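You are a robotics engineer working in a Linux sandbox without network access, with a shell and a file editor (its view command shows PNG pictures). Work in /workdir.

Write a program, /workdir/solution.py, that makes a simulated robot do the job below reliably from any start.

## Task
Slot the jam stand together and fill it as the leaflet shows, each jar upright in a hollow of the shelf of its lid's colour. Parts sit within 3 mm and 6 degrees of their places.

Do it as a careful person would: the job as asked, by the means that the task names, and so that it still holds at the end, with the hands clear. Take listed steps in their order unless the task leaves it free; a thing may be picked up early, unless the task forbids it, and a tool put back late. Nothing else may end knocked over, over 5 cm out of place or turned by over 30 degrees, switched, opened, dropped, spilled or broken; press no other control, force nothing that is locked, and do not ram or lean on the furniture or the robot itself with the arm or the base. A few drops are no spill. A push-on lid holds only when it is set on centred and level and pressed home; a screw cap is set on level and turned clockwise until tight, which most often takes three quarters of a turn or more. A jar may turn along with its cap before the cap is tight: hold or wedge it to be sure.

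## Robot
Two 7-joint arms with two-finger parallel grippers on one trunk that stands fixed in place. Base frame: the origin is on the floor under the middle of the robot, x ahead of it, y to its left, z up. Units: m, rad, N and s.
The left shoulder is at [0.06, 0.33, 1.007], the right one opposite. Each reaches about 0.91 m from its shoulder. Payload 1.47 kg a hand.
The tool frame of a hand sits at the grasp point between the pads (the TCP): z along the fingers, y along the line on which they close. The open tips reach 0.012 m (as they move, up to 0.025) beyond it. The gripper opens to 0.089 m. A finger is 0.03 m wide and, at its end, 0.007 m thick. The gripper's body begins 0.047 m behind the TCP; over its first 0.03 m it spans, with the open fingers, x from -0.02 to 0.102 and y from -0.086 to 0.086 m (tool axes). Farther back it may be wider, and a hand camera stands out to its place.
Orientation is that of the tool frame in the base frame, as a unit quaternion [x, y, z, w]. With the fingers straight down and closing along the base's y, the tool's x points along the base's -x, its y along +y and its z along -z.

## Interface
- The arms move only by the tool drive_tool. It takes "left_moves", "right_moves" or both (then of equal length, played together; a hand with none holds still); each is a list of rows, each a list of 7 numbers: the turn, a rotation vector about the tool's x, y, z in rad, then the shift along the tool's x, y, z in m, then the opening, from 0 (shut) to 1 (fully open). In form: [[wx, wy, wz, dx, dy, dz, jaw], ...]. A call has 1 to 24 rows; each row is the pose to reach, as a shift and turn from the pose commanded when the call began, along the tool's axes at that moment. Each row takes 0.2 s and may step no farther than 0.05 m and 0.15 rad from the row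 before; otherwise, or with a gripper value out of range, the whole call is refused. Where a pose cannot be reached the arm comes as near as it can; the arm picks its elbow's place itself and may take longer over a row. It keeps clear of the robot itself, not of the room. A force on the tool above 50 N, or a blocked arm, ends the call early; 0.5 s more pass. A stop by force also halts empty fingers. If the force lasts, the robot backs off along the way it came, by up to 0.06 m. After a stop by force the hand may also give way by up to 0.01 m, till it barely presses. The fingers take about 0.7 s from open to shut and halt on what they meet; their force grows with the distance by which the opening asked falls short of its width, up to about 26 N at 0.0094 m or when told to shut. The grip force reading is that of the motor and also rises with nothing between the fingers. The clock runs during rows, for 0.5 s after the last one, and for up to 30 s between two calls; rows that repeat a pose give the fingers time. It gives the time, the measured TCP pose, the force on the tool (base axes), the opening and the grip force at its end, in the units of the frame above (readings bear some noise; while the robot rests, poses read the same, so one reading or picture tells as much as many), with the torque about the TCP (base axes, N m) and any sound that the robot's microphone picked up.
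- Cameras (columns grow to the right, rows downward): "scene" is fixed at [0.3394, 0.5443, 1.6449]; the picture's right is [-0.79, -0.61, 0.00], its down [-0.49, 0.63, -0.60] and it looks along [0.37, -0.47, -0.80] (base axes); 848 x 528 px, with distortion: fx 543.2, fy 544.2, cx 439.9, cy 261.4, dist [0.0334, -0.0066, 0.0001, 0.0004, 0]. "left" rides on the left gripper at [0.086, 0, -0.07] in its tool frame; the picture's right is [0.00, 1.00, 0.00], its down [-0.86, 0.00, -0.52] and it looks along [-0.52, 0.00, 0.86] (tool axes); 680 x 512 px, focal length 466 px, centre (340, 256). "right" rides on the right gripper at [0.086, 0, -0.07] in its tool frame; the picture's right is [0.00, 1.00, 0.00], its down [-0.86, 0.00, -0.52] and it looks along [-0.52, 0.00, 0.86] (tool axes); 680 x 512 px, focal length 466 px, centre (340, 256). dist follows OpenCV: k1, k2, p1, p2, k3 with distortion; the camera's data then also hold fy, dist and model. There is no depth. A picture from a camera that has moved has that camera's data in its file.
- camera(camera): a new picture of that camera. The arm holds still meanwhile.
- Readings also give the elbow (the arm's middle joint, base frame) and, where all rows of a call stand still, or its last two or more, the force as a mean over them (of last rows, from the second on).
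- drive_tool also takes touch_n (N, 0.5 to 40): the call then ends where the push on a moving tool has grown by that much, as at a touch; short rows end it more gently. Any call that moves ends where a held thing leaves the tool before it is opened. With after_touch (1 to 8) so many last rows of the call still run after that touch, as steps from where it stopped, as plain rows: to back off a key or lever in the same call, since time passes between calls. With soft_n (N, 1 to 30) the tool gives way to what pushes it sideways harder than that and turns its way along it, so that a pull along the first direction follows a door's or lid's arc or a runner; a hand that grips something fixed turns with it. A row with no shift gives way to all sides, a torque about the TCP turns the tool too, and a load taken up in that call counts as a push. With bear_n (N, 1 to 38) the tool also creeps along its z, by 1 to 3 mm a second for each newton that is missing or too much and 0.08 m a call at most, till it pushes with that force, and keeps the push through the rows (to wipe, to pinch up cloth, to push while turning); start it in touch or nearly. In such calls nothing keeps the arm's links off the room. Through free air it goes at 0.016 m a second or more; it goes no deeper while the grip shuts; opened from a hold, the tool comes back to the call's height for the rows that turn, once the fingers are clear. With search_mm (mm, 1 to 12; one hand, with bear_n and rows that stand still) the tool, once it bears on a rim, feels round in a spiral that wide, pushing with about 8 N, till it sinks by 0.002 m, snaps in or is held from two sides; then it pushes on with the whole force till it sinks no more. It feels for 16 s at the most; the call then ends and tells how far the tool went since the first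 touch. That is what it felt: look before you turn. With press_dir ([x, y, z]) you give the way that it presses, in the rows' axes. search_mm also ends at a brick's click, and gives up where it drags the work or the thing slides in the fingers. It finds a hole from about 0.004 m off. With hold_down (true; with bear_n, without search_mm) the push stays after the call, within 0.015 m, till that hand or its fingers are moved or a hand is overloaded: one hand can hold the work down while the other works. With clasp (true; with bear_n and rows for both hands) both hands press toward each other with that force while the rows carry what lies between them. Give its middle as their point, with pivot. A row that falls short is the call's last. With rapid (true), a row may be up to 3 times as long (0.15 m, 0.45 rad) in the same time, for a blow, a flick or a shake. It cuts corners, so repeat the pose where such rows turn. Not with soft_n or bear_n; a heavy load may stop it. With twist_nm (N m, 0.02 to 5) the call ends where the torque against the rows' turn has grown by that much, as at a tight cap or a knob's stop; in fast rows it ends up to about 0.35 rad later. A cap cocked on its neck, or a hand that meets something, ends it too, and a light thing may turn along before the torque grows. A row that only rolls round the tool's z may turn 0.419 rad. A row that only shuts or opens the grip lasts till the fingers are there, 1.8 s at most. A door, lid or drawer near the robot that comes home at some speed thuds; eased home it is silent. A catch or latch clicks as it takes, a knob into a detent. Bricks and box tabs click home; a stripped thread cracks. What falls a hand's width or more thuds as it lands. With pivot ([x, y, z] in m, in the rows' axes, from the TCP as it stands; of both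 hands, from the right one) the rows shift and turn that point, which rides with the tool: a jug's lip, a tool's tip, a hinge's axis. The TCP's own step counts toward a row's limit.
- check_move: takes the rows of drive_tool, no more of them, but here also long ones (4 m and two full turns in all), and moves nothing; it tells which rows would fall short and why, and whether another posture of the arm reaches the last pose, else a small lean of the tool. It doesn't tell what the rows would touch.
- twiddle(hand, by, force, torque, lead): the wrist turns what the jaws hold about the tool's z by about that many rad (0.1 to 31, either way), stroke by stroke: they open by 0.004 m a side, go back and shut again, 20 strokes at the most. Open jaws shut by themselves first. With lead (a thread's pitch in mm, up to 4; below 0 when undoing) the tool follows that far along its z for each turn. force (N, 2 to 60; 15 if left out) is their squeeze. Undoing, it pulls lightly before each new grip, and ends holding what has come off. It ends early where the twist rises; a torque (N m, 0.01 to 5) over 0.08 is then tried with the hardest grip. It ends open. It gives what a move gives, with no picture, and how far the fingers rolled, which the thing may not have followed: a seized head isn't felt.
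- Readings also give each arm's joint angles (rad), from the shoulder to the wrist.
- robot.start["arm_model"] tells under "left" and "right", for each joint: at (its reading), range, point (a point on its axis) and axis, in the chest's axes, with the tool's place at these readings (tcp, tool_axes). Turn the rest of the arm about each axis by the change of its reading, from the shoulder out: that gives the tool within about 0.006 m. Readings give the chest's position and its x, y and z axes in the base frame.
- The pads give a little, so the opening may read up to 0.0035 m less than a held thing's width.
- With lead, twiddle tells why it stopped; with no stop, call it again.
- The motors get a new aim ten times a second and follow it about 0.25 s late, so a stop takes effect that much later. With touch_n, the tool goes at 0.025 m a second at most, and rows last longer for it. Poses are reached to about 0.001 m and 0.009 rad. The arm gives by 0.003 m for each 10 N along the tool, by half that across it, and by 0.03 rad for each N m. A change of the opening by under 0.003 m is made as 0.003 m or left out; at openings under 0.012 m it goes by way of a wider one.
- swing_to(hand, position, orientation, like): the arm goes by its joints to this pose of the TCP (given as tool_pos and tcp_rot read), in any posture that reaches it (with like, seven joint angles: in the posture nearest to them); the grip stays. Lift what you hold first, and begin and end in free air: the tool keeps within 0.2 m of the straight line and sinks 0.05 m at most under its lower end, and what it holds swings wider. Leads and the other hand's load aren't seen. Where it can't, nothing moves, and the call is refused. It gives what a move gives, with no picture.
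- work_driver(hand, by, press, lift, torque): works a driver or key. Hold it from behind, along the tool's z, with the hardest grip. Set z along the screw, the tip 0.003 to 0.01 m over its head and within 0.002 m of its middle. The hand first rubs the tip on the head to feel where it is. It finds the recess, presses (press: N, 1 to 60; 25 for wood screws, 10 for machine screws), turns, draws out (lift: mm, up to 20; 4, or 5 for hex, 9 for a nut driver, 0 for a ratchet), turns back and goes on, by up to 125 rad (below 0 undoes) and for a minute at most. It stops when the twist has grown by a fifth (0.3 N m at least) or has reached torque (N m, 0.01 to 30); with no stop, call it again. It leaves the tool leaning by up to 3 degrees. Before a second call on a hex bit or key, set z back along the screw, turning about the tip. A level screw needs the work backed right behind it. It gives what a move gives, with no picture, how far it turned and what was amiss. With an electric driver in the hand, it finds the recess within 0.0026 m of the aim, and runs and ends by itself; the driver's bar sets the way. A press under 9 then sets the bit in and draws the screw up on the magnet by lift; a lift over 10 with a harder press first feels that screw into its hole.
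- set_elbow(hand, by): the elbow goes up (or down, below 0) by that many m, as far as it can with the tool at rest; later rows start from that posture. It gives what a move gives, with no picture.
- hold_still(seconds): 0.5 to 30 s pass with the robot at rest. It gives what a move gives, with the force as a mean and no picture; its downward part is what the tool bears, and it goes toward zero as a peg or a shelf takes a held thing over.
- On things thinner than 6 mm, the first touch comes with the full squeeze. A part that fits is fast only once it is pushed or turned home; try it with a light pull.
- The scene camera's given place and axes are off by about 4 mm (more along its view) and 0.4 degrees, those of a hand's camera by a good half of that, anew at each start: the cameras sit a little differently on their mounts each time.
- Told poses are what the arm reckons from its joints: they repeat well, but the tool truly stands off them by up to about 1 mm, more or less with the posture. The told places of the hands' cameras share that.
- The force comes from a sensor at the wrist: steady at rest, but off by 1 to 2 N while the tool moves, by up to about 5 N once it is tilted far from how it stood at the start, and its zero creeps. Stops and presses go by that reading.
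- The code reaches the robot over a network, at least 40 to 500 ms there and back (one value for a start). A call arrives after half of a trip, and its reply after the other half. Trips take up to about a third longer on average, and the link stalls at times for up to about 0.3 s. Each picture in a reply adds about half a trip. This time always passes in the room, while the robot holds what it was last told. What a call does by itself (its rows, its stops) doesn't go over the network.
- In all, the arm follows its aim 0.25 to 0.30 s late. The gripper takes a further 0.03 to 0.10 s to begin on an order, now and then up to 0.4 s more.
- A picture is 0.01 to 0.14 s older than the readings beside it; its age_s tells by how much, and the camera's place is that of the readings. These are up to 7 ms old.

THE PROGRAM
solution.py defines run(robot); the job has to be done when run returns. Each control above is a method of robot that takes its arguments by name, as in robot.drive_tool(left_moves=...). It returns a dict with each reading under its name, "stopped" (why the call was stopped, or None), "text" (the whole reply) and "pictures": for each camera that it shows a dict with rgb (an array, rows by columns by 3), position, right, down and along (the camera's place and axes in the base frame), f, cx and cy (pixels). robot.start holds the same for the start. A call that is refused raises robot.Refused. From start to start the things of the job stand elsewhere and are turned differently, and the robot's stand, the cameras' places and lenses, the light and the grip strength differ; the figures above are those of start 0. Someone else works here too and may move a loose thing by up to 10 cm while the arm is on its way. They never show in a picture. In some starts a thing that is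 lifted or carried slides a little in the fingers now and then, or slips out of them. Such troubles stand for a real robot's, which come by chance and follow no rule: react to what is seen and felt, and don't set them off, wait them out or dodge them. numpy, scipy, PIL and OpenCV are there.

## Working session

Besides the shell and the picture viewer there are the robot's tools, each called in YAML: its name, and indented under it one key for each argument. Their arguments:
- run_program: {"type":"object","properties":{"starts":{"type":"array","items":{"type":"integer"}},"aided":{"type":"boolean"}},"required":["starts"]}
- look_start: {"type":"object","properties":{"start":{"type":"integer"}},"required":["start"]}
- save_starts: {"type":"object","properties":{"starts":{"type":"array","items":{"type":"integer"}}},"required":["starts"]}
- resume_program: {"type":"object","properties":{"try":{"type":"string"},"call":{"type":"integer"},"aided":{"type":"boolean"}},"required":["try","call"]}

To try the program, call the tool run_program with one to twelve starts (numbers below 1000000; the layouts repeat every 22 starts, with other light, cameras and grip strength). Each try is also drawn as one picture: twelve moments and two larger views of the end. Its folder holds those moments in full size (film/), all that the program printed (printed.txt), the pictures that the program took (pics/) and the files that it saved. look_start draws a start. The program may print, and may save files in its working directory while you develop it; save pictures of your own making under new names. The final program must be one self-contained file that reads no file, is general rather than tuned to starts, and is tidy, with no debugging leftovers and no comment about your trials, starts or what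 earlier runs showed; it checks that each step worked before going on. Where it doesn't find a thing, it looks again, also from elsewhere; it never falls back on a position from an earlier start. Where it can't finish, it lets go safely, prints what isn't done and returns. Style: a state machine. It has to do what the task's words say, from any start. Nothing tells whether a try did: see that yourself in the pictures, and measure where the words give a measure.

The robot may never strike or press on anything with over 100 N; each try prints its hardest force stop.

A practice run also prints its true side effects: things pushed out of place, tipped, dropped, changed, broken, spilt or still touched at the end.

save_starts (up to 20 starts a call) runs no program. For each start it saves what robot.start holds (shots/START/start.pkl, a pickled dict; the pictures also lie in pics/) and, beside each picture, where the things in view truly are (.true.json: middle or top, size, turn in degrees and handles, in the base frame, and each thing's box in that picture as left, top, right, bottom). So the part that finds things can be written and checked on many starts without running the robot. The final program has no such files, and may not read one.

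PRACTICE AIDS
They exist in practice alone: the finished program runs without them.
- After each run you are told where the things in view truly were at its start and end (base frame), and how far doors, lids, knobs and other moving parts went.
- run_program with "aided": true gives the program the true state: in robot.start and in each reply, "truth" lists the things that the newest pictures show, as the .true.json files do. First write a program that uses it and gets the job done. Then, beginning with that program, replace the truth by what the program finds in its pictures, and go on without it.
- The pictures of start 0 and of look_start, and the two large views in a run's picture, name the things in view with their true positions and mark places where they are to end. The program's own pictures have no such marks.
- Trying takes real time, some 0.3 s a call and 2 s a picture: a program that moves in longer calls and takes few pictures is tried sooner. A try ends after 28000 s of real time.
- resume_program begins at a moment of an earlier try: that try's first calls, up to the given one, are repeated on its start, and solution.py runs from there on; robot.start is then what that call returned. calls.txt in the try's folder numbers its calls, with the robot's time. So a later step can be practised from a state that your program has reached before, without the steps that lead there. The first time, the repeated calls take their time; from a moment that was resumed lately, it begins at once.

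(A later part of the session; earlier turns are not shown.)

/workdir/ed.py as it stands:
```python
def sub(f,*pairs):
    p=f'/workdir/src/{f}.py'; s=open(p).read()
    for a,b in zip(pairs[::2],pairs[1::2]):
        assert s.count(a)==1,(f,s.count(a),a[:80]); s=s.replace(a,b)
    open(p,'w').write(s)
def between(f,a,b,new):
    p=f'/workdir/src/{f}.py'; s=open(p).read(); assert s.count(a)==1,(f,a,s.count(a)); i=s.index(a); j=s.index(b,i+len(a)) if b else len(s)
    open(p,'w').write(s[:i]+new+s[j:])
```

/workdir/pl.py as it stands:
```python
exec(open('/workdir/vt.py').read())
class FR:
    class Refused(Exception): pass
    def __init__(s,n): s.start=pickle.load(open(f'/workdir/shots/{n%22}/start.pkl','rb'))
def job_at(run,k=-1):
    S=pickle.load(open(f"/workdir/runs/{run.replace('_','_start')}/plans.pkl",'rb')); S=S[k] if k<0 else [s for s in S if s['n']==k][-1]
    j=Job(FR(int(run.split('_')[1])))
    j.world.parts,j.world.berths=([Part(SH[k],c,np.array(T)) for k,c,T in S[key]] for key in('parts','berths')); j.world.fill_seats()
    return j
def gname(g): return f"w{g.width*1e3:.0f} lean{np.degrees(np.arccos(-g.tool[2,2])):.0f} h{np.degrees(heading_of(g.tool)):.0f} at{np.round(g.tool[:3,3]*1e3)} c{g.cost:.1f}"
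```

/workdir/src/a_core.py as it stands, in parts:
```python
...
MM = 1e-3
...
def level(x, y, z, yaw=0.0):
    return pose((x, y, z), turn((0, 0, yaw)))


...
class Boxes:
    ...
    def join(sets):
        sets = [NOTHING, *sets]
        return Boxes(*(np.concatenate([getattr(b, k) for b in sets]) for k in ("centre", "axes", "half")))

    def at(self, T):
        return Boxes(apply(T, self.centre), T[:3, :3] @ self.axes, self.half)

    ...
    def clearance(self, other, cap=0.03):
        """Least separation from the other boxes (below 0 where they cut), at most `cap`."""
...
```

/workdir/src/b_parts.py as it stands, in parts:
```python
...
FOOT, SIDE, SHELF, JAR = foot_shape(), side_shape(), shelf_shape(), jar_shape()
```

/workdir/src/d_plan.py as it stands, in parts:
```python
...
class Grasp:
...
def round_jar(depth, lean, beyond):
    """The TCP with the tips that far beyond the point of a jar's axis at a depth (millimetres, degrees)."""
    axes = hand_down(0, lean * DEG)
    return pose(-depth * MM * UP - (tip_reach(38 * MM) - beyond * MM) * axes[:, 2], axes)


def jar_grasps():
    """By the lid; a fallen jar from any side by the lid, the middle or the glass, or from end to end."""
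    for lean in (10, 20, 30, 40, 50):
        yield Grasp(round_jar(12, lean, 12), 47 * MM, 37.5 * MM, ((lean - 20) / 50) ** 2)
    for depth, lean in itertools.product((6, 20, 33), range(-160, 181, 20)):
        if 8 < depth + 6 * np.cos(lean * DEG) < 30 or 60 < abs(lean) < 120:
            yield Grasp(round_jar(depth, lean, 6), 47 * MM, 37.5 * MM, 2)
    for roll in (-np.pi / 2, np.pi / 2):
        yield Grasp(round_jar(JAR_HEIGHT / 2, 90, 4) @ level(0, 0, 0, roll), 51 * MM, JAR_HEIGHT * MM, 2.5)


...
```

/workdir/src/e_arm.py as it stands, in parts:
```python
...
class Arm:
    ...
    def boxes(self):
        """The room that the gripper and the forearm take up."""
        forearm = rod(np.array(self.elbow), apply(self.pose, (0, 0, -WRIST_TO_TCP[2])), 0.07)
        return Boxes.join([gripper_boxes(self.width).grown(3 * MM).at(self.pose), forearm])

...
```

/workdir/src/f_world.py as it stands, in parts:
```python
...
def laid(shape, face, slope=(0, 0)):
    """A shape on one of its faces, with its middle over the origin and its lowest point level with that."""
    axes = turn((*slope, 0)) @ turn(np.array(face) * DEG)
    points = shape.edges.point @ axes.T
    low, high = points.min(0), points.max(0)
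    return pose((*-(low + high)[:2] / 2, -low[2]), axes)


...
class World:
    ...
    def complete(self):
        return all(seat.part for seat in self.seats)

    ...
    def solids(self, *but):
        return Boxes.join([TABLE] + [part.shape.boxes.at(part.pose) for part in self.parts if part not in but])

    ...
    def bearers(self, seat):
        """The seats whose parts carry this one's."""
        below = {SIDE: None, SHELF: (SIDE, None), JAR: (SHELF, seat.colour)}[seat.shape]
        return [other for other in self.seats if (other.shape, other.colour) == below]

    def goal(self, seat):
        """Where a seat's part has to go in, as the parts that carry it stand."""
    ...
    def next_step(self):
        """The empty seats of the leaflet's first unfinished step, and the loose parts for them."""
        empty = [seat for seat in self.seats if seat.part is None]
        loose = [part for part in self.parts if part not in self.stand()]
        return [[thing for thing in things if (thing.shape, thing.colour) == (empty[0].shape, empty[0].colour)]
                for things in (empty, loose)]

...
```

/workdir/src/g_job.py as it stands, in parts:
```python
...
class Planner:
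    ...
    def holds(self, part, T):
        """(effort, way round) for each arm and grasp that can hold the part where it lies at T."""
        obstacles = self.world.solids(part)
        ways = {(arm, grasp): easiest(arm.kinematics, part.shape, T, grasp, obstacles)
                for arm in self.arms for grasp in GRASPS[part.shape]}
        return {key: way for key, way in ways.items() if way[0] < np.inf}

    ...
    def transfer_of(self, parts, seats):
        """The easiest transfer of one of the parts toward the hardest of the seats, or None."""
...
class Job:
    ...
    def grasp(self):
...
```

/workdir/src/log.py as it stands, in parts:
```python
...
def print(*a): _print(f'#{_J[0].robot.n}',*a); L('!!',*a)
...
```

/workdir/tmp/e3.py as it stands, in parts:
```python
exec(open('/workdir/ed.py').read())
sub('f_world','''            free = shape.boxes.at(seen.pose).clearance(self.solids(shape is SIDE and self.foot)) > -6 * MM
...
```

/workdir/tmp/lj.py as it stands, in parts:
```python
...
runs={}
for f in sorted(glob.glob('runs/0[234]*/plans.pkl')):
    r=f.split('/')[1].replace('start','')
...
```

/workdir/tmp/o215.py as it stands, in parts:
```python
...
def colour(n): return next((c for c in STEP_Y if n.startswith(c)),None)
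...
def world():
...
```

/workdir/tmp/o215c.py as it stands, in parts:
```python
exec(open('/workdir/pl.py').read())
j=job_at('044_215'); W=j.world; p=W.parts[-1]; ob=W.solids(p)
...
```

```bash
cd /workdir && cat > tmp/e4.py <<'E'
exec(open('/workdir/ed.py').read())
sub('d_plan','''    """By the lid; a fallen jar from any side by the lid, the middle or the glass, or from end to end."""
''','''    """By the lid; a fallen jar from any side or from end to end, in a tight spot with the very tips."""
''','''    for roll in (-np.pi / 2, np.pi / 2):
        yield Grasp(round_jar(JAR''','''    for depth, lean in itertools.product((2, 21, 41), (75, 90, 105)):
        yield Grasp(round_jar(depth, lean, 3), 43 * MM, 37.5 * MM, 4)
    for roll in (-np.pi / 2, np.pi / 2):
        yield Grasp(round_jar(JAR''')
E
python3 tmp/e4.py; cat > tmp/lj3.py <<'E'
exec(open('/workdir/pl.py').read())
runs={}
for f in sorted(glob.glob('runs/0[234]*/plans.pkl')):
    r=f.split('/')[1].replace('start','')
    if r[:3] in('027','028','036','042','026'): runs[int(r[4:])%22]=r
half=int(sys.argv[1])
def res(j,p,seats):
    t=j.planner.transfer_of([p],seats)
    return 'NONE(%d)'%len(j.planner.holds(p,p.pose)) if not t else f"{t.cost:.1f}/{t.grasp.cost:.1f} {'seat' if t.seat else 'pass' if t.onward else 'relay'}"
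if half: j=job_at('044_215'); print('215',res(j,j.world.parts[-1],j.world.next_step()[0]))
for lay,r in sorted(runs.items()):
    if lay%2!=half: continue
    out=[]
    for k,kind in enumerate('aabcd'):
        g=np.random.default_rng(lay*10+k)
        while True:
            j=job_at(r,-int(g.integers(3,12))); W=j.world
            if not W.complete() and W.next_step()[0][0].shape is JAR and W.next_step()[1]: break
        seats,parts=W.next_step(); p=parts[0]; s=seats[g.integers(len(seats))]; H=W.goal(s)@level(0,0,-.036)
        while True:
            Y=level(0,0,0,g.uniform(0,6.28))
            if kind=='a': T=H@Y@level(0,-g.uniform(5,14)*MM,-4.5*MM)@laid(JAR,(g.uniform(72,85),0,0))
            if kind=='b': T=H@level(g.uniform(-.03,.03),g.uniform(-.015,.015),0)@Y@laid(JAR,(90,0,0))
            if kind=='c': T=H@level(0,0,-.006)@laid(JAR,(180,0,0))
            if kind=='d': T=H@Y@level(0,g.uniform(3,15)*MM,-5*MM)@laid(JAR,(g.uniform(9,18),0,0))
            if JAR.boxes.at(T).clearance(W.solids(p,W.bearers(s)[0].part))>-1*MM: break
        p.pose=T; out.append(f'{kind}{p.colour[0]} '+res(j,p,seats))
    print(lay,' | '.join(out),flush=True)
E
(timeout 570 python3 tmp/lj3.py 0 > tmp/lj0.txt 2>&1 & timeout 570 python3 tmp/lj3.py 1 > tmp/lj1.txt 2>&1; wait); cat tmp/lj0.txt tmp/lj1.txt
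```

```text
0 ap 4.2/2.0 pass | ao 2.6/2.0 seat | bp 4.1/2.0 pass | cp 4.1/2.0 pass | dp 0.4/0.0 seat
2 ap 1.3/0.4 seat | ar 2.4/2.0 seat | bo 4.6/2.5 pass | cr 4.5/2.0 pass | do 0.9/0.0 seat
4 ao 4.9/2.5 pass | ao 4.5/2.5 pass | br 4.6/2.0 pass | co 4.5/2.0 pass | dp 0.4/0.0 seat
6 ar 2.8/2.0 seat | ao 6.8/2.0 pass | bo 4.7/2.5 pass | co 4.6/2.0 pass | do 1.0/0.0 seat
8 ap 2.7/2.0 seat | ar 5.2/2.0 relay | bp 2.4/2.0 seat | cp 4.1/2.0 pass | do 0.6/0.0 seat
10 ap NONE(14) | ar 5.0/2.5 pass | bo 5.4/2.0 relay | co 5.0/2.0 pass | dp 0.4/0.0 seat
12 ar 1.9/0.4 seat | ar 4.7/2.5 pass | bp 3.3/2.0 seat | cr 4.6/2.0 pass | dp 0.4/0.0 seat
14 ao 4.5/2.5 pass | ao 1.2/0.0 seat | br 4.8/2.5 pass | cp 4.0/2.0 pass | dr 0.5/0.0 seat
16 ar 1.6/0.4 seat | ap 1.0/0.2 seat | bo 4.8/2.5 pass | co 4.3/2.0 pass | do 0.4/0.0 seat
18 ar 5.1/4.0 seat | ap 3.7/2.0 seat | bp 2.4/2.0 seat | cp NONE(9) | do 0.7/0.0 seat
20 ar 6.8/2.0 pass | ar 4.6/2.0 seat | br 4.6/2.0 pass | cr 4.1/2.0 pass | do 0.5/0.0 seat
215 7.3/4.0 pass
1 ap 3.6/2.0 relay | ar 4.8/2.0 pass | bo 2.5/2.0 seat | cp 4.0/2.0 pass | dr 0.8/0.0 seat
3 ar 5.0/2.0 pass | ao 1.7/0.4 seat | bp 4.1/2.0 pass | cp 4.0/2.0 pass | dr 1.7/0.0 seat
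5 ap 4.3/2.0 pass | ao 5.1/4.0 seat | bp 1.7/0.0 seat | cp 4.0/2.0 pass | dr 0.5/0.0 seat
7 ao 4.5/2.5 pass | ap 4.1/2.0 pass | bp 2.4/2.0 seat | cp 4.0/2.0 pass | dr 0.9/0.0 seat
9 ao 7.6/4.0 pass | ao 1.5/0.4 seat | bo 2.7/2.0 seat | cp 4.2/2.0 pass | dr 0.7/0.0 seat
11 ao 3.3/2.0 seat | ao 4.7/2.0 relay | br 4.5/2.0 relay | cr 4.5/2.0 pass | dr 1.0/0.0 seat
13 ap 2.4/2.0 seat | ao 5.4/4.0 seat | bp 2.5/2.0 seat | co 4.5/2.0 pass | dp 0.5/0.0 seat
15 ao 1.8/0.0 seat | ap 2.5/2.0 seat | bp 4.0/2.0 relay | cp NONE(9) | dr 0.5/0.0 seat
17 ap 2.7/2.0 seat | ap 1.1/0.4 seat | br 1.7/0.0 seat | cp 4.0/2.0 pass | dr 0.5/0.0 seat
19 ar 1.8/0.4 seat | ar 3.4/2.0 seat | bp 2.5/0.4 seat | co 4.1/2.0 pass | dp 0.4/0.0 seat
21 ar 4.9/2.5 pass | ar 4.7/2.0 pass | br 5.3/2.5 pass | cr 4.5/2.0 pass | dr 1.0/0.0 seat
```

```bash
cd /workdir && cat res.sh && cat build.sh && cat br.sh && cat lg.sh && ls old && diff -r src old/src_044 | head -120
```

```text
#!/bin/sh
# res.sh 017_13 151 [STOP_AFTER [DROPS]] : dev build that resumes the world state logged at that call
./build.sh dev $3 $4
python3 - $1 $2 <<'P' >> solution.py
import pickle,sys
S=pickle.load(open(f"/workdir/runs/{sys.argv[1].replace('_','_start',1)}/plans.pkl",'rb'))
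print('RESUME=',repr([s for s in S if s['n']==int(sys.argv[2])][-1]))
P
#!/bin/sh
# build.sh [dev [STOP_AFTER [DROPS e.g. 1,2]]]
cd /workdir; cat src/[a-z]_*.py > solution.py
if [ "$1" = dev ]; then cat src/log.py >> solution.py; echo "STOP_AFTER=${2:-0}; DROPS=[${3}]" >> solution.py; fi
python3 -m py_compile solution.py && wc -l solution.py
#!/bin/sh
# brief log: states, plans, finds, setbacks
./lg.sh $1 $2 $3 | grep -E "^!!|==|found|forget|SOUND|REFUSED|^(SEEK|INSPECT|PRESS)| off " | cut -c1-150
#!/bin/sh
# lg.sh 013_7 from to
awk -v a=$2 -v b=$3 '{if(match($0,/#[0-9]+/))n=substr($0,RSTART+1,RLENGTH-1)+0} n>=a&&n<=b' runs/$(echo $1|sed 's/_/_start/')/log.txt | grep -v "swing by.*dq0.0" | sed 's/the force on the tool changed by as much.*/TOUCH/' | cut -c1-170
g_job_tmp.py
src_012
src_014
src_015
src_018
src_026
src_027
src_028
src_036
src_037
src_043
src_044
diff -r src/d_plan.py old/src_044/d_plan.py
86c86
<     """By the lid; a fallen jar from any side or from end to end, in a tight spot with the very tips."""
---
>     """By the lid; a fallen jar from any side by the lid, the middle or the glass, or from end to end."""
92,93d91
<     for depth, lean in itertools.product((2, 21, 41), (75, 90, 105)):
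<         yield Grasp(round_jar(depth, lean, 3), 43 * MM, 37.5 * MM, 4)
diff -r src/f_world.py old/src_044/f_world.py
15d14
< OVERLAP = {FOOT: 6 * MM, SIDE: 6 * MM, SHELF: 6 * MM, JAR: (HOLLOW_DEPTH + 8) * MM}
206c205
<             free = shape.boxes.at(seen.pose).clearance(self.solids(shape is SIDE and self.foot)) > -OVERLAP[shape]
---
>             free = shape.boxes.at(seen.pose).clearance(self.solids(shape is SIDE and self.foot)) > -6 * MM
```

```bash
cd /workdir; wc -l src/*.py; ls runs | tail -20
```

```text
   291 src/a_core.py
   152 src/b_parts.py
   265 src/c_vision.py
   244 src/d_plan.py
    34 src/dev.py
   170 src/e_arm.py
   368 src/f_world.py
   605 src/g_job.py
   103 src/log.py
    74 src/t1.py
     8 src/t2.py
    31 src/t3.py
    38 src/t4.py
  2383 total
041_start130
042_start132
042_start135
042_start137
042_start141
042_start147
042_start150
043_start81
044_start211
044_start212
044_start213
044_start214
044_start215
044_start216
044_start217
044_start218
044_start219
044_start220
044_start221
044_start222
```

```bash
cd /workdir && sh res.sh 044_215 344 11 && tail -c 400 solution.py; sed -n 335,350p runs/044_start215/calls.txt | cut -c1-150
```

```text
2199 solution.py
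53, 0.0002961956501357603, 0.9999988780043488, 0.0037503165650509458], [0.0, 0.0, 0.0, 1.0]], 'right': [[0.9999864902820899, 0.0031814176983704402, -0.0041106975973003775, 0.001432135802388168], [-0.0031921846635736776, 0.99999148490378, -0.002615354088268098, -0.0011185925975773397], [0.0041023420605308825, 0.0026284408613988213, 0.9999881309736914, 0.001612484972395702], [0.0, 0.0, 0.0, 1.0]]}}
335 673.2 s drive_tool
336 679.3 s drive_tool
337 680.5 s drive_tool
338 680.8 s camera
339 684.9 s drive_tool
340 685.2 s camera
341 687.2 s drive_tool
342 691.8 s swing_to
343 694.5 s drive_tool
344 694.9 s camera
345 724.4 s drive_tool
346 727.5 s swing_to
347 729.4 s drive_tool
348 732.5 s swing_to
349 735.7 s drive_tool
350 736.0 s camera
```

resume_program:
  try: "044_start215"
  call: 344
  aided: true

```text
start 215: the program ran to its end; ended at 778 s after 46 calls; force stops 0; side effects: none; picture: runs/045_start215/film.png
truly, at the start (base frame, m): slate foot middle [0.619, 0.006, 0.76], turned -85.0 degrees; stepped side middle [0.558, 0.219, 0.815], turned -77.0 degrees; stepped side middle [0.568, 0.175, 0.815], turned -77.0 degrees; red jar shelf middle [0.521, 0.382, 0.768], turned 13.0 degrees; red jam jar middle [0.475, -0.206, 0.776], turned -87.0 degrees; red jam jar middle [0.535, -0.319, 0.776], turned -127.0 degrees; red jam jar middle [0.586, -0.258, 0.776], turned -167.0 degrees; orange jar shelf middle [0.502, 0.468, 0.768], turned 13.0 degrees; orange jam jar middle [0.478, -0.264, 0.776], turned -47.0 degrees; orange jam jar middle [0.529, -0.203, 0.776], turned -87.0 degrees; orange jam jar middle [0.589, -0.316, 0.776], turned -127.0 degrees; purple jar shelf middle [0.54, 0.297, 0.768], turned 13.0 degrees; purple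 jam jar middle [0.481, -0.322, 0.776], turned -7.0 degrees; purple jam jar middle [0.532, -0.261, 0.776], turned -47.0 degrees; purple jam jar middle [0.583, -0.2, 0.776], turned -87.0 degrees; rimmed jar board middle [0.532, -0.261, 0.756], turned -87.0 degrees
truly, at the end (base frame, m): slate foot middle [0.619, 0.006, 0.76], turned -85.0 degrees; stepped side middle [0.628, -0.089, 0.816], turned -85.0 degrees; stepped side middle [0.61, 0.102, 0.816], turned -85.0 degrees; red jar shelf middle [0.558, 0.001, 0.811], turned -85.0 degrees; red jam jar middle [0.475, -0.206, 0.776], turned -87.0 degrees; red jam jar middle [0.535, -0.319, 0.776], turned -127.0 degrees; red jam jar middle [0.586, -0.258, 0.776], turned -167.0 degrees; orange jar shelf middle [0.619, 0.006, 0.839], turned -85.0 degrees; orange jam jar middle [0.614, 0.064, 0.859], turned 18.0 degrees; orange jam jar middle [0.619, 0.007, 0.859], turned -65.0 degrees; orange jam jar middle [0.624, -0.052, 0.859], turned 136.0 degrees; purple jar shelf middle [0.68, 0.012, 0.867], turned -85.0 degrees; purple jam jar middle [0.68, 0.012, 0.887], turned 16.0 degrees; purple jam jar middle [0.685, -0.046, 0.887], turned -27.0 degrees; purple jam jar middle [0.675, 0.07, 0.887], turned -97.0 degrees
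#43 Not done: still to be put in: red jar, red jar, red jar
#44 t 777.5 MB 136
```

```bash
cd /workdir; sh br.sh 045_215 0 100; ./build.sh; sed -n 1,450p solution.py
```

```text
  == orange jar right cost 7.3 lean 90 at[-20.9 -0.0 -41.0] w38 from[633.5 -19.0 865.3] to[555.2 27.0 1169.6] PASS lean 20 at[-4.1 -0.0 -0.8]
  off ja[0.0 -0.8 -0.4]
!! Not done: still to be put in: red jar, red jar, red jar
!! t 777.5 MB 136
2095 solution.py
"""Slots the jam stand together and fills it: sides, then shelves from the top down, then jars by colour.

The hand cameras find and measure the parts by fitting edge models of them. A planner picks the arm and
the grasp for each part, and the state machine `Job` takes it, seats it by feel, checks the result,
trues up the stand, and searches anew for whatever has been moved or has slipped out of the fingers.
"""
import contextlib
import copy
import itertools
from collections import Counter
from dataclasses import dataclass, replace
from enum import Enum, auto

import cv2
import numpy as np
from scipy.spatial.transform import Rotation

MM = 1e-3
DEG = np.pi / 180
UP = np.array([0.0, 0.0, 1.0])


# ---------------------------------------------------------------- poses (4 x 4)

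def pose(position=(0, 0, 0), axes=None):
    T = np.eye(4)
    T[:3, 3] = position
    if axes is not None:
        T[:3, :3] = axes
    return T


def turn(vector):
    return Rotation.from_rotvec(vector).as_matrix()


def level(x, y, z, yaw=0.0):
    return pose((x, y, z), turn((0, 0, yaw)))


def inverse(T):
    return np.linalg.inv(T)


def apply(T, points):
    return np.asarray(points) @ T[:3, :3].T + T[:3, 3]


def moved(T, shift):
    return pose(T[:3, 3] + shift, T[:3, :3])


def twist_of(T):
    """Rotation vector and shift of a pose, as one row of six."""
    return np.r_[Rotation.from_matrix(T[:3, :3]).as_rotvec(), T[:3, 3]]


def from_twist(twist):
    return pose(twist[3:], turn(twist[:3]))


def adjoint(T):
    """Carries a twist from T's own frame into the frame that T is given in."""
    R = T[:3, :3]
    return np.block([[R, 0 * R], [np.cross(T[:3, 3], R.T).T, R]])


def yaw_of(T):
    return np.arctan2(T[1, 0], T[0, 0])


def wrap(angle):
    return (angle + np.pi) % (2 * np.pi) - np.pi


def gap(A, B):
    """Distance and angle between two poses."""
    twist = twist_of(inverse(A) @ B)
    return np.linalg.norm(twist[3:]), np.linalg.norm(twist[:3])


def apart(A, B):
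    """How far two poses are apart, with their angle counted at a lever of 0.1 m."""
    return np.dot(gap(A, B), (1, 0.1))


def blend(A, B, share):
    return A @ from_twist(twist_of(inverse(A) @ B) * share)


def hand_down(heading, lean=0.0):
    """Tool axes with the camera on the side of `heading`, fingers swung that way by `lean`."""
    return turn((0, 0, heading)) @ turn((0, -lean, 0)) @ np.diag([1.0, -1.0, -1.0])


def heading_of(T):
    return np.arctan2(T[0, 1], -T[1, 1])


# ---------------------------------------------------------------- boxes

@dataclass
class Boxes:
    """Oriented boxes: centres (n, 3), axes as columns (n, 3, 3), half sizes (n, 3)."""
    centre: np.ndarray
    axes: np.ndarray
    half: np.ndarray

    @staticmethod
    def of(spans):
        """From rows of x0, x1, y0, y1, z0, z1 in millimetres."""
        s = np.array(spans, float).reshape(-1, 3, 2) * MM
        return Boxes(s.mean(2), np.tile(np.eye(3), (len(s), 1, 1)), abs(s[..., 1] - s[..., 0]) / 2)

    @staticmethod
    def join(sets):
        sets = [NOTHING, *sets]
        return Boxes(*(np.concatenate([getattr(b, k) for b in sets]) for k in ("centre", "axes", "half")))

    def at(self, T):
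        return Boxes(apply(T, self.centre), T[:3, :3] @ self.axes, self.half)

    def grown(self, margin):
        return Boxes(self.centre, self.axes, self.half + margin)

    def clearance(self, other, cap=0.03):
        """Least separation from the other boxes (below 0 where they cut), at most `cap`."""
        reach_a = np.einsum("nij,nj->ni", abs(self.axes), self.half)
        reach_b = np.einsum("nij,nj->ni", abs(other.axes), other.half)
        space = abs(other.centre[None] - self.centre[:, None]) - reach_a[:, None] - reach_b[None]
        i, j = np.nonzero(space.max(2) < cap)
        if not len(i):
            return cap
        A, B = self.axes[i].transpose(0, 2, 1), other.axes[j].transpose(0, 2, 1)
        crossed = np.cross(A[:, :, None], B[:, None]).reshape(-1, 9, 3)
        length = np.linalg.norm(crossed, axis=2, keepdims=True)
        lines = np.concatenate([A, B, np.where(length > 1e-3, crossed / (length + 1e-12), A[:, :1])], 1)
        space = (abs(np.einsum("nki,ni->nk", lines, other.centre[j] - self.centre[i]))
                 - np.einsum("nkj,nj->nk", abs(lines @ self.axes[i]), self.half[i])
                 - np.einsum("nkj,nj->nk", abs(lines @ other.axes[j]), other.half[j]))
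        return min(cap, space.max(1).min())

    def contain(self, points):
        return (abs((points - self.centre[:, None]) @ self.axes) < self.half[:, None]).all(2).any(0)

    def hide(self, eye, points, slack=0.3 * MM):
        """Which points lie behind one of the boxes, seen from `eye`."""
        if not len(self.half) or not len(points):
            return np.zeros(len(points), bool)
        start = np.einsum("ni,nij->nj", eye - self.centre, self.axes)[:, None]
        ray = (points - eye) @ self.axes
        ray = np.where(abs(ray) < 1e-9, 1e-9, ray)
        half = (self.half - slack)[:, None]
        t0, t1 = (-half - start) / ray, (half - start) / ray
        enter, leave = np.minimum(t0, t1).max(2), np.maximum(t0, t1).min(2)
        return ((enter < leave) & (enter < 1) & (leave > 0)).any(0)


NOTHING = Boxes.of([])


def cylinder(radius, z0, z1):
    """Four crossed boxes that enclose an upright cylinder (millimetres)."""
    slab = Boxes.of([(-radius, radius, -0.415 * radius, 0.415 * radius, z0, z1)])
    return Boxes.join(slab.at(level(0, 0, 0, k * np.pi / 4)) for k in range(4))


def rod(a, b, radius):
    z = (b - a) / np.linalg.norm(b - a)
    x = np.cross(z, UP if abs(z[2]) < 0.9 else (1.0, 0.0, 0.0))
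    x /= np.linalg.norm(x)
    return Boxes(((a + b) / 2)[None], np.array([x, np.cross(z, x), z]).T[None],
                 np.array([[radius, radius, np.linalg.norm(b - a) / 2]]))


# ---------------------------------------------------------------- the gripper's shape

FULL_OPENING = 0.089


def tip_reach(opening):
    """How far the finger tips stand beyond the TCP at an opening."""
    return np.sqrt(0.0547 ** 2 - (opening / 2 - 0.0095) ** 2) - 0.030


def pad_boxes(opening):
    w, t = opening / 2 / MM, tip_reach(opening) / MM
    return Boxes.of([(-15, 15, s * w, s * (w + 7), t - 40, t) for s in (-1, 1)])


def hand_boxes(opening, camera=True):
    """All of the gripper but its pads."""
    w, t = opening / 2 / MM, tip_reach(opening) / MM
    elbow = 55 + 0.72 * w
    spans = [(-23, 34, -52, 52, -85, -47), (-37, 37, -52, 52, -150, -85), (-38, 38, -53, 53, -190, -150),
             (-58, -30, -18, 18, -122, -83)]
    if camera:
        spans += [(72, 109, -15, 15, -101, -65), (34, 80, -6, 6, -130, -88)]
    for s in (-1, 1):
        spans += [(-8, 8, s * (w + 7), s * (w + 13), t - 42, t - 8),
                  (-16, 16, s * (w + 1), s * (w + 18), -50, t - 40),
                  (-7, 7, s * (w + 18), s * (w + 30), -50, t - 46),
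                  (-7, 7, s * (w + 18), s * elbow, -92, t - 57)]
    return Boxes.of(spans)


def gripper_boxes(opening, camera=True):
    return Boxes.join([pad_boxes(opening), hand_boxes(opening, camera)])


# ---------------------------------------------------------------- arm kinematics

UPPER_ARM = np.array([0.0525, 0.0, 0.293])
FOREARM = np.array([-0.0775, 0.0, 0.3425])
WRIST_TO_TCP = np.array([-0.076, 0.0, 0.2468])
STRAIGHT_ELBOW = np.arctan2(UPPER_ARM[0], UPPER_ARM[2]) - np.arctan2(FOREARM[0], FOREARM[2])


class Kinematics:
    """Closed-form postures of one arm, one for each angle of its last joint."""

    def __init__(self, model, chest):
        self.shoulder = np.array(model["point"][0]) + chest
        self.range = np.array(model["range"])
        sign = np.sign(model["axis"][0][2])
        self.signs = np.array([sign, 1, sign, 1, sign, 1, sign])
        self.roll = np.linspace(-2.95, 2.95, 119)
        self.unroll = turn(np.outer(-self.roll, UP))

    def tool_at(self, joints):
        links = [(0, 0, 0), (0, 0, 0), UPPER_ARM, FOREARM, (0, 0, 0), WRIST_TO_TCP, (0, 0, 0)]
        T = pose(self.shoulder)
        for k, (angle, link) in enumerate(zip(joints * self.signs, links)):
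            T = T @ pose(axes=turn((0, angle, 0) if k % 2 else angle * UP)) @ pose(link)
        return T @ level(0, 0, 0, np.pi)

    def postures(self, T):
        """Joint angles (n, 7), elbows and wrists (n, 3) of the postures that reach T."""
        R6 = T[:3, :3] @ np.diag([-1.0, -1.0, 1.0]) @ self.unroll
        reach = T[:3, 3] - R6 @ WRIST_TO_TCP - self.shoulder
        a, b = np.linalg.norm(UPPER_ARM), np.linalg.norm(FOREARM)
        cosine = ((reach ** 2).sum(1) - a * a - b * b) / (2 * a * b)
        keep = np.tile(np.flatnonzero(abs(cosine) < 1), 2)
        if not len(keep):
            return np.zeros((0, 7)), np.zeros((0, 3)), np.zeros((0, 3))
        side = np.repeat([-1, 1], len(keep) // 2)
        R6, reach, q7 = R6[keep], reach[keep], self.roll[keep]
        q4 = STRAIGHT_ELBOW + np.arccos(cosine[keep])
        unbend = turn(np.outer(-q4, (0, 1, 0)))
        g = unbend @ UPPER_ARM + FOREARM
        rx, rz = (reach * R6[..., 0]).sum(1), (reach * R6[..., 2]).sum(1)
        ratio = g[:, 2] / np.hypot(rx, rz)
        q6 = wrap(side * np.arccos(np.clip(ratio, -1, 1)) - np.arctan2(rx, rz))
        z4 = np.cos(q6)[:, None] * R6[..., 2] - np.sin(q6)[:, None] * R6[..., 0]
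        x4 = (reach - g[:, 2:] * z4) / g[:, :1]
        y4 = np.cross(z4, x4)
        q5 = np.arctan2(-(x4 * R6[..., 1]).sum(1), (y4 * R6[..., 1]).sum(1))
        R3 = np.stack([x4, y4, z4], 2) @ unbend
        q1, q2 = np.arctan2(R3[:, 1, 2], R3[:, 0, 2]), np.arccos(np.clip(R3[:, 2, 2], -1, 1))
        q3 = np.arctan2(R3[:, 2, 1], -R3[:, 2, 0])
        back = abs(q1) + abs(q3) > np.pi
        q1, q2, q3 = wrap(q1 + back * np.pi), np.where(back, -q2, q2), wrap(q3 + back * np.pi)
        q = np.stack([q1, q2, q3, q4, q5, q6, q7], 1) * self.signs
        good = (abs(ratio) < 1) & (q > self.range[:, 0] + 0.1).all(1) & (q < self.range[:, 1] - 0.1).all(1)
        return q[good], (self.shoulder + R3 @ UPPER_ARM)[good], (self.shoulder + reach)[good]

    def best(self, T):
        """(strain, joints, elbow, wrist) of the easiest elbow-up posture at T, or None."""
        q, elbow, wrist = self.postures(T)
        good = elbow[:, 2] > (self.shoulder[2] + wrist[:, 2]) / 2 + 0.03
        good &= (q[:, 3] > 0.68) & (q[:, 3] < 2.8) & (abs(q[:, 4]) < 2.2)
        if not good.any():
            return None
        q, elbow, wrist = q[good], elbow[good], wrist[good]
        strain = (4 * np.maximum(1.15 - q[:, 3], 0) ** 2 + 4 * np.maximum(q[:, 3] - 2.6, 0) ** 2
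                  + 0.05 * q[:, 2] ** 2 + 0.05 * q[:, 4] ** 2 + np.maximum(abs(q[:, 6]) - 2.3, 0) ** 2
                  + np.maximum(0.3 - q[:, 5], 0) ** 2)
        k = np.argmin(strain)
        return strain[k], q[k], elbow[k], wrist[k]

    def bearing(self, point):
        return np.arctan2(*(point - self.shoulder)[1::-1])

    def within_reach(self, T):
        """T, drawn toward the middle of the arm's range as far as it takes to reach it with some slack."""
        radius = np.linalg.norm((T[:3, 3] - self.shoulder)[:2])
        outward = apply(level(0, 0, 0, self.bearing(T[:3, 3])), (1, 0, 0))
        for shift in np.arange(0, 0.48 - radius, np.copysign(5 * MM, 0.48 - radius)):
            if self.best(moved(T, shift * outward)) is not None:
                return moved(T, shift * outward)
        return T


# ---------------------------------------------------------------- the kit's shapes

@dataclass
class Edges:
    """Points on edges, each with its direction, its two faces' normals and widths, and a tone.

    The tone is +1 where the first face is the brighter one, -1 where it is the darker, else 0.
    """
    point: np.ndarray
    along: np.ndarray
    normals: np.ndarray
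    widths: np.ndarray
    tone: np.ndarray

    @staticmethod
    def line(a, b, normals, widths, tone=0, step=3.0):
        """From a to b in millimetres, with the first face on the left as seen from outside."""
        a, b = np.array(a, float), np.array(b, float)
        length = np.linalg.norm(b - a)
        n = max(1, int(length / step))
        points = a + np.outer((np.arange(n) + 0.5) / n, b - a)
        return Edges(points * MM, np.tile((b - a) / length, (n, 1)), np.tile(np.array(normals, float), (n, 1, 1)),
                     np.tile(np.array(widths) * MM, (n, 1)), np.full(n, tone))

    @staticmethod
    def join(sets):
        return Edges(*map(np.concatenate, zip(*(vars(edges).values() for edges in sets))))

    def only(self, keep):
        return Edges(*(value[keep] for value in vars(self).values()))

    def at(self, T):
        R = T[:3, :3]
        return Edges(apply(T, self.point), self.along @ R.T, self.normals @ R.T, self.widths, self.tone)


def rectangle(x, y, width, depth, cut=0.0):
    """Corners, anticlockwise; `cut` bevels them."""
    a, b = width / 2, depth / 2
    half = [(a, cut - b), (a, b - cut), (a - cut, b), (cut - a, b)] if cut else [(a, -b), (a, b)]
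    return np.vstack([half, -np.array(half)]) + (x, y)


def polygon(x, y, radius, sides):
    angles = np.arange(sides) * 2 * np.pi / sides
    return np.c_[x + radius * np.cos(angles), y + radius * np.sin(angles)]


def marking(corners, tone, step=3.0):
    """Outline of a hole (tone -1) or a label (tone +1) in a top face at z = 0."""
    return Edges.join(Edges.line((*a, 0), (*b, 0), (UP, UP), (1e3, 1e3), tone, step)
                      for a, b in zip(corners, np.roll(corners, -1, 0)))


def prism(corners, z0, z1, step=3.0, rounded=False):
    """Outer edges of an extruded outline; with `rounded`, all but those of its bevelled corners."""
    run = np.roll(corners, -1, 0) - corners
    length = np.linalg.norm(run, axis=1)
    wall = np.c_[run[:, 1], -run[:, 0], 0 * length] / length[:, None]
    lines = []
    for k, a in enumerate(corners):
        b = a + run[k]
        if not rounded or length[k] > 20:
            lines += [Edges.line((*a, z1), (*b, z1), (UP, wall[k]), (50, z1 - z0), 0, step),
                      Edges.line((*b, z0), (*a, z0), (-UP, wall[k]), (50, z1 - z0), 0, step)]
        if not rounded and np.cross(wall[k - 1], wall[k])[2] > 0:
            lines.append(Edges.line((*a, z0), (*a, z1), wall[[k - 1, k]], length[[k - 1, k]], 0, step / 2))
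    return Edges.join(lines)


def loft(rings):
    """Outline of a softly edged body through rings (corners, z) from the bottom up; it has no creases."""
    rings = np.array([np.c_[corners, np.full(len(corners), z)] for corners, z in rings])
    run = np.roll(rings, -1, 1) - rings
    walls = np.cross(run[1:], np.diff(rings, axis=0))
    cap = np.broadcast_to(UP, rings[:1].shape)
    faces = np.concatenate([-cap, walls / np.linalg.norm(walls, axis=2, keepdims=True), cap])
    return Edges.join(Edges.line(rings[i, k], rings[i, k] + run[i, k], faces[[i + 1, i], k], (0.01, 0.01))
                      for i, k in np.ndindex(rings.shape[:2]))


@dataclass(eq=False)
class Shape:
    edges: Edges
    boxes: Boxes
    convex: bool = False
    glossy: bool = False    # a wall that shows as a narrow strip mirrors what lies behind it


SLOT_X = 96
STEP_Y = {"purple": 61, "orange": 0, "red": -61}
STEP_Z = {"purple": 92.3, "orange": 64.3, "red": 36.3}
HOLLOW_X = (-58, 0, 58)
TAB, STEM, CROWN = 12, 10.7, 2.5
SHELF_THICKNESS, HOLLOW_DEPTH, JAR_HEIGHT = 10, 6, 42
SHELF_UNDERSIDE = pose(-SHELF_THICKNESS * MM * UP, turn((np.pi, 0, 0)))


def foot_shape():
    """Origin in the middle of the top face, y toward the back."""
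    slots = [marking(rectangle(x, y, 10.4, depth), -1)
             for x in (-SLOT_X, SLOT_X) for y, depth in ((45, 61.4), (-60, 31.4))]
    body = prism(rectangle(0, 0, 230, 210, 8), -17.5, 0, step=6, rounded=True)
    return Shape(Edges.join([body, *slots, marking(rectangle(0, -94.2, 100.4, 16.2), 1, 4)]),
                 Boxes.of([(-115, 115, -105, 105, -20, 0)]))


def side_shape():
    """Origin in the middle of the body's lower edge, y toward the high end."""
    outline, spans, tabs = [(-91.3, 0)], [], []
    for a, b in ((-75, -45), (15, 75)):
        outline += [(a, 0), (a, -TAB), (b, -TAB), (b, 0)]
        spans.append((-4.5, 4.5, a, b, -TAB, 1))
    outline.append((91.3, 0))
    for y, z in zip(STEP_Y.values(), STEP_Z.values()):
        outline += [(outline[-1][0], z), (y - 30.3, z)]
        spans += [(-4.5, 4.5, y - 30.5, 91.5, 0, z), (-4.5, 4.5, y - 11, y + 11, z - 1, z + STEM)]
        stem = rectangle(0, y, 9, 22)
        corners = prism(stem, z, z + STEM)
        crown = loft([(stem, z), (stem, z + STEM), (rectangle(0, y, 6.6, 19.6), z + STEM + CROWN)])
        tabs += [corners.only(corners.along[:, 2] > 0.9), crown.only(crown.point[:, 2] > (z + 1) * MM)]
    body = prism(np.array(outline), -4.5, 4.5).at(pose(axes=np.roll(np.eye(3), 1, 0)))
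    under_tab = (body.normals[..., 2].max(1) > 0.9) & (abs((body.point[:, 1] / MM + 30.5) % 61 - 30.5) < 11.5)
    return Shape(Edges.join([body.only(~under_tab), *tabs]), Boxes.of(spans))


def shelf_shape():
    """Origin in the middle of the top face, x along its length."""
    holes = [marking(rectangle(x, 0, 10.4, 23.4), -1) for x in (-SLOT_X, SLOT_X)]
    holes += [slot.at(SHELF_UNDERSIDE) for slot in holes]
    holes += [marking(polygon(x, 0, 20, 16), -1, 2.5) for x in HOLLOW_X]
    body = prism(rectangle(0, 0, 220, 58, 4), -SHELF_THICKNESS, 0, step=4, rounded=True)
    spans = [(-90.8, 90.8, -29, 29), (-110, -101.2, -29, 29), (101.2, 110, -29, 29),
             (-110, 110, -29, -11.7), (-110, 110, 11.7, 29)]
    return Shape(Edges.join([body, *holes]), Boxes.of([(*span, -SHELF_THICKNESS, 0) for span in spans]), glossy=True)


def jar_shape():
    """Origin in the middle of the lid."""
    profiles = ((19, -10), (18.7, -1.2), (17.5, 0)), ((17, -JAR_HEIGHT), (18.85, -39), (18.85, -20))
    lid, glass = (loft([(polygon(0, 0, radius, 48), z) for radius, z in profile]) for profile in profiles)
    skirt = lid.point[:, 2] < -9 * MM
    lid.normals[skirt, 1], lid.widths[skirt] = lid.normals[skirt, 0], 1.0
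    flanks = Edges.join(prism(polygon(0, 0, 18.85, 48), *span, step=5) for span in ((-39, -16), (-10, -1)))
    flanks = replace(flanks, widths=flanks.widths / 100).only(flanks.along[:, 2] > 0.9)
    edges = [lid, glass.only(glass.point[:, 2] < -30 * MM), flanks, marking(polygon(0, 0, 15.1, 48), 1)]
    return Shape(Edges.join(edges), cylinder(19, -JAR_HEIGHT, 0), convex=True)


FOOT, SIDE, SHELF, JAR = foot_shape(), side_shape(), shelf_shape(), jar_shape()


# ---------------------------------------------------------------- pictures and edge fitting

class View:
    """One picture with its camera; `mount` corrects the told camera pose."""
```

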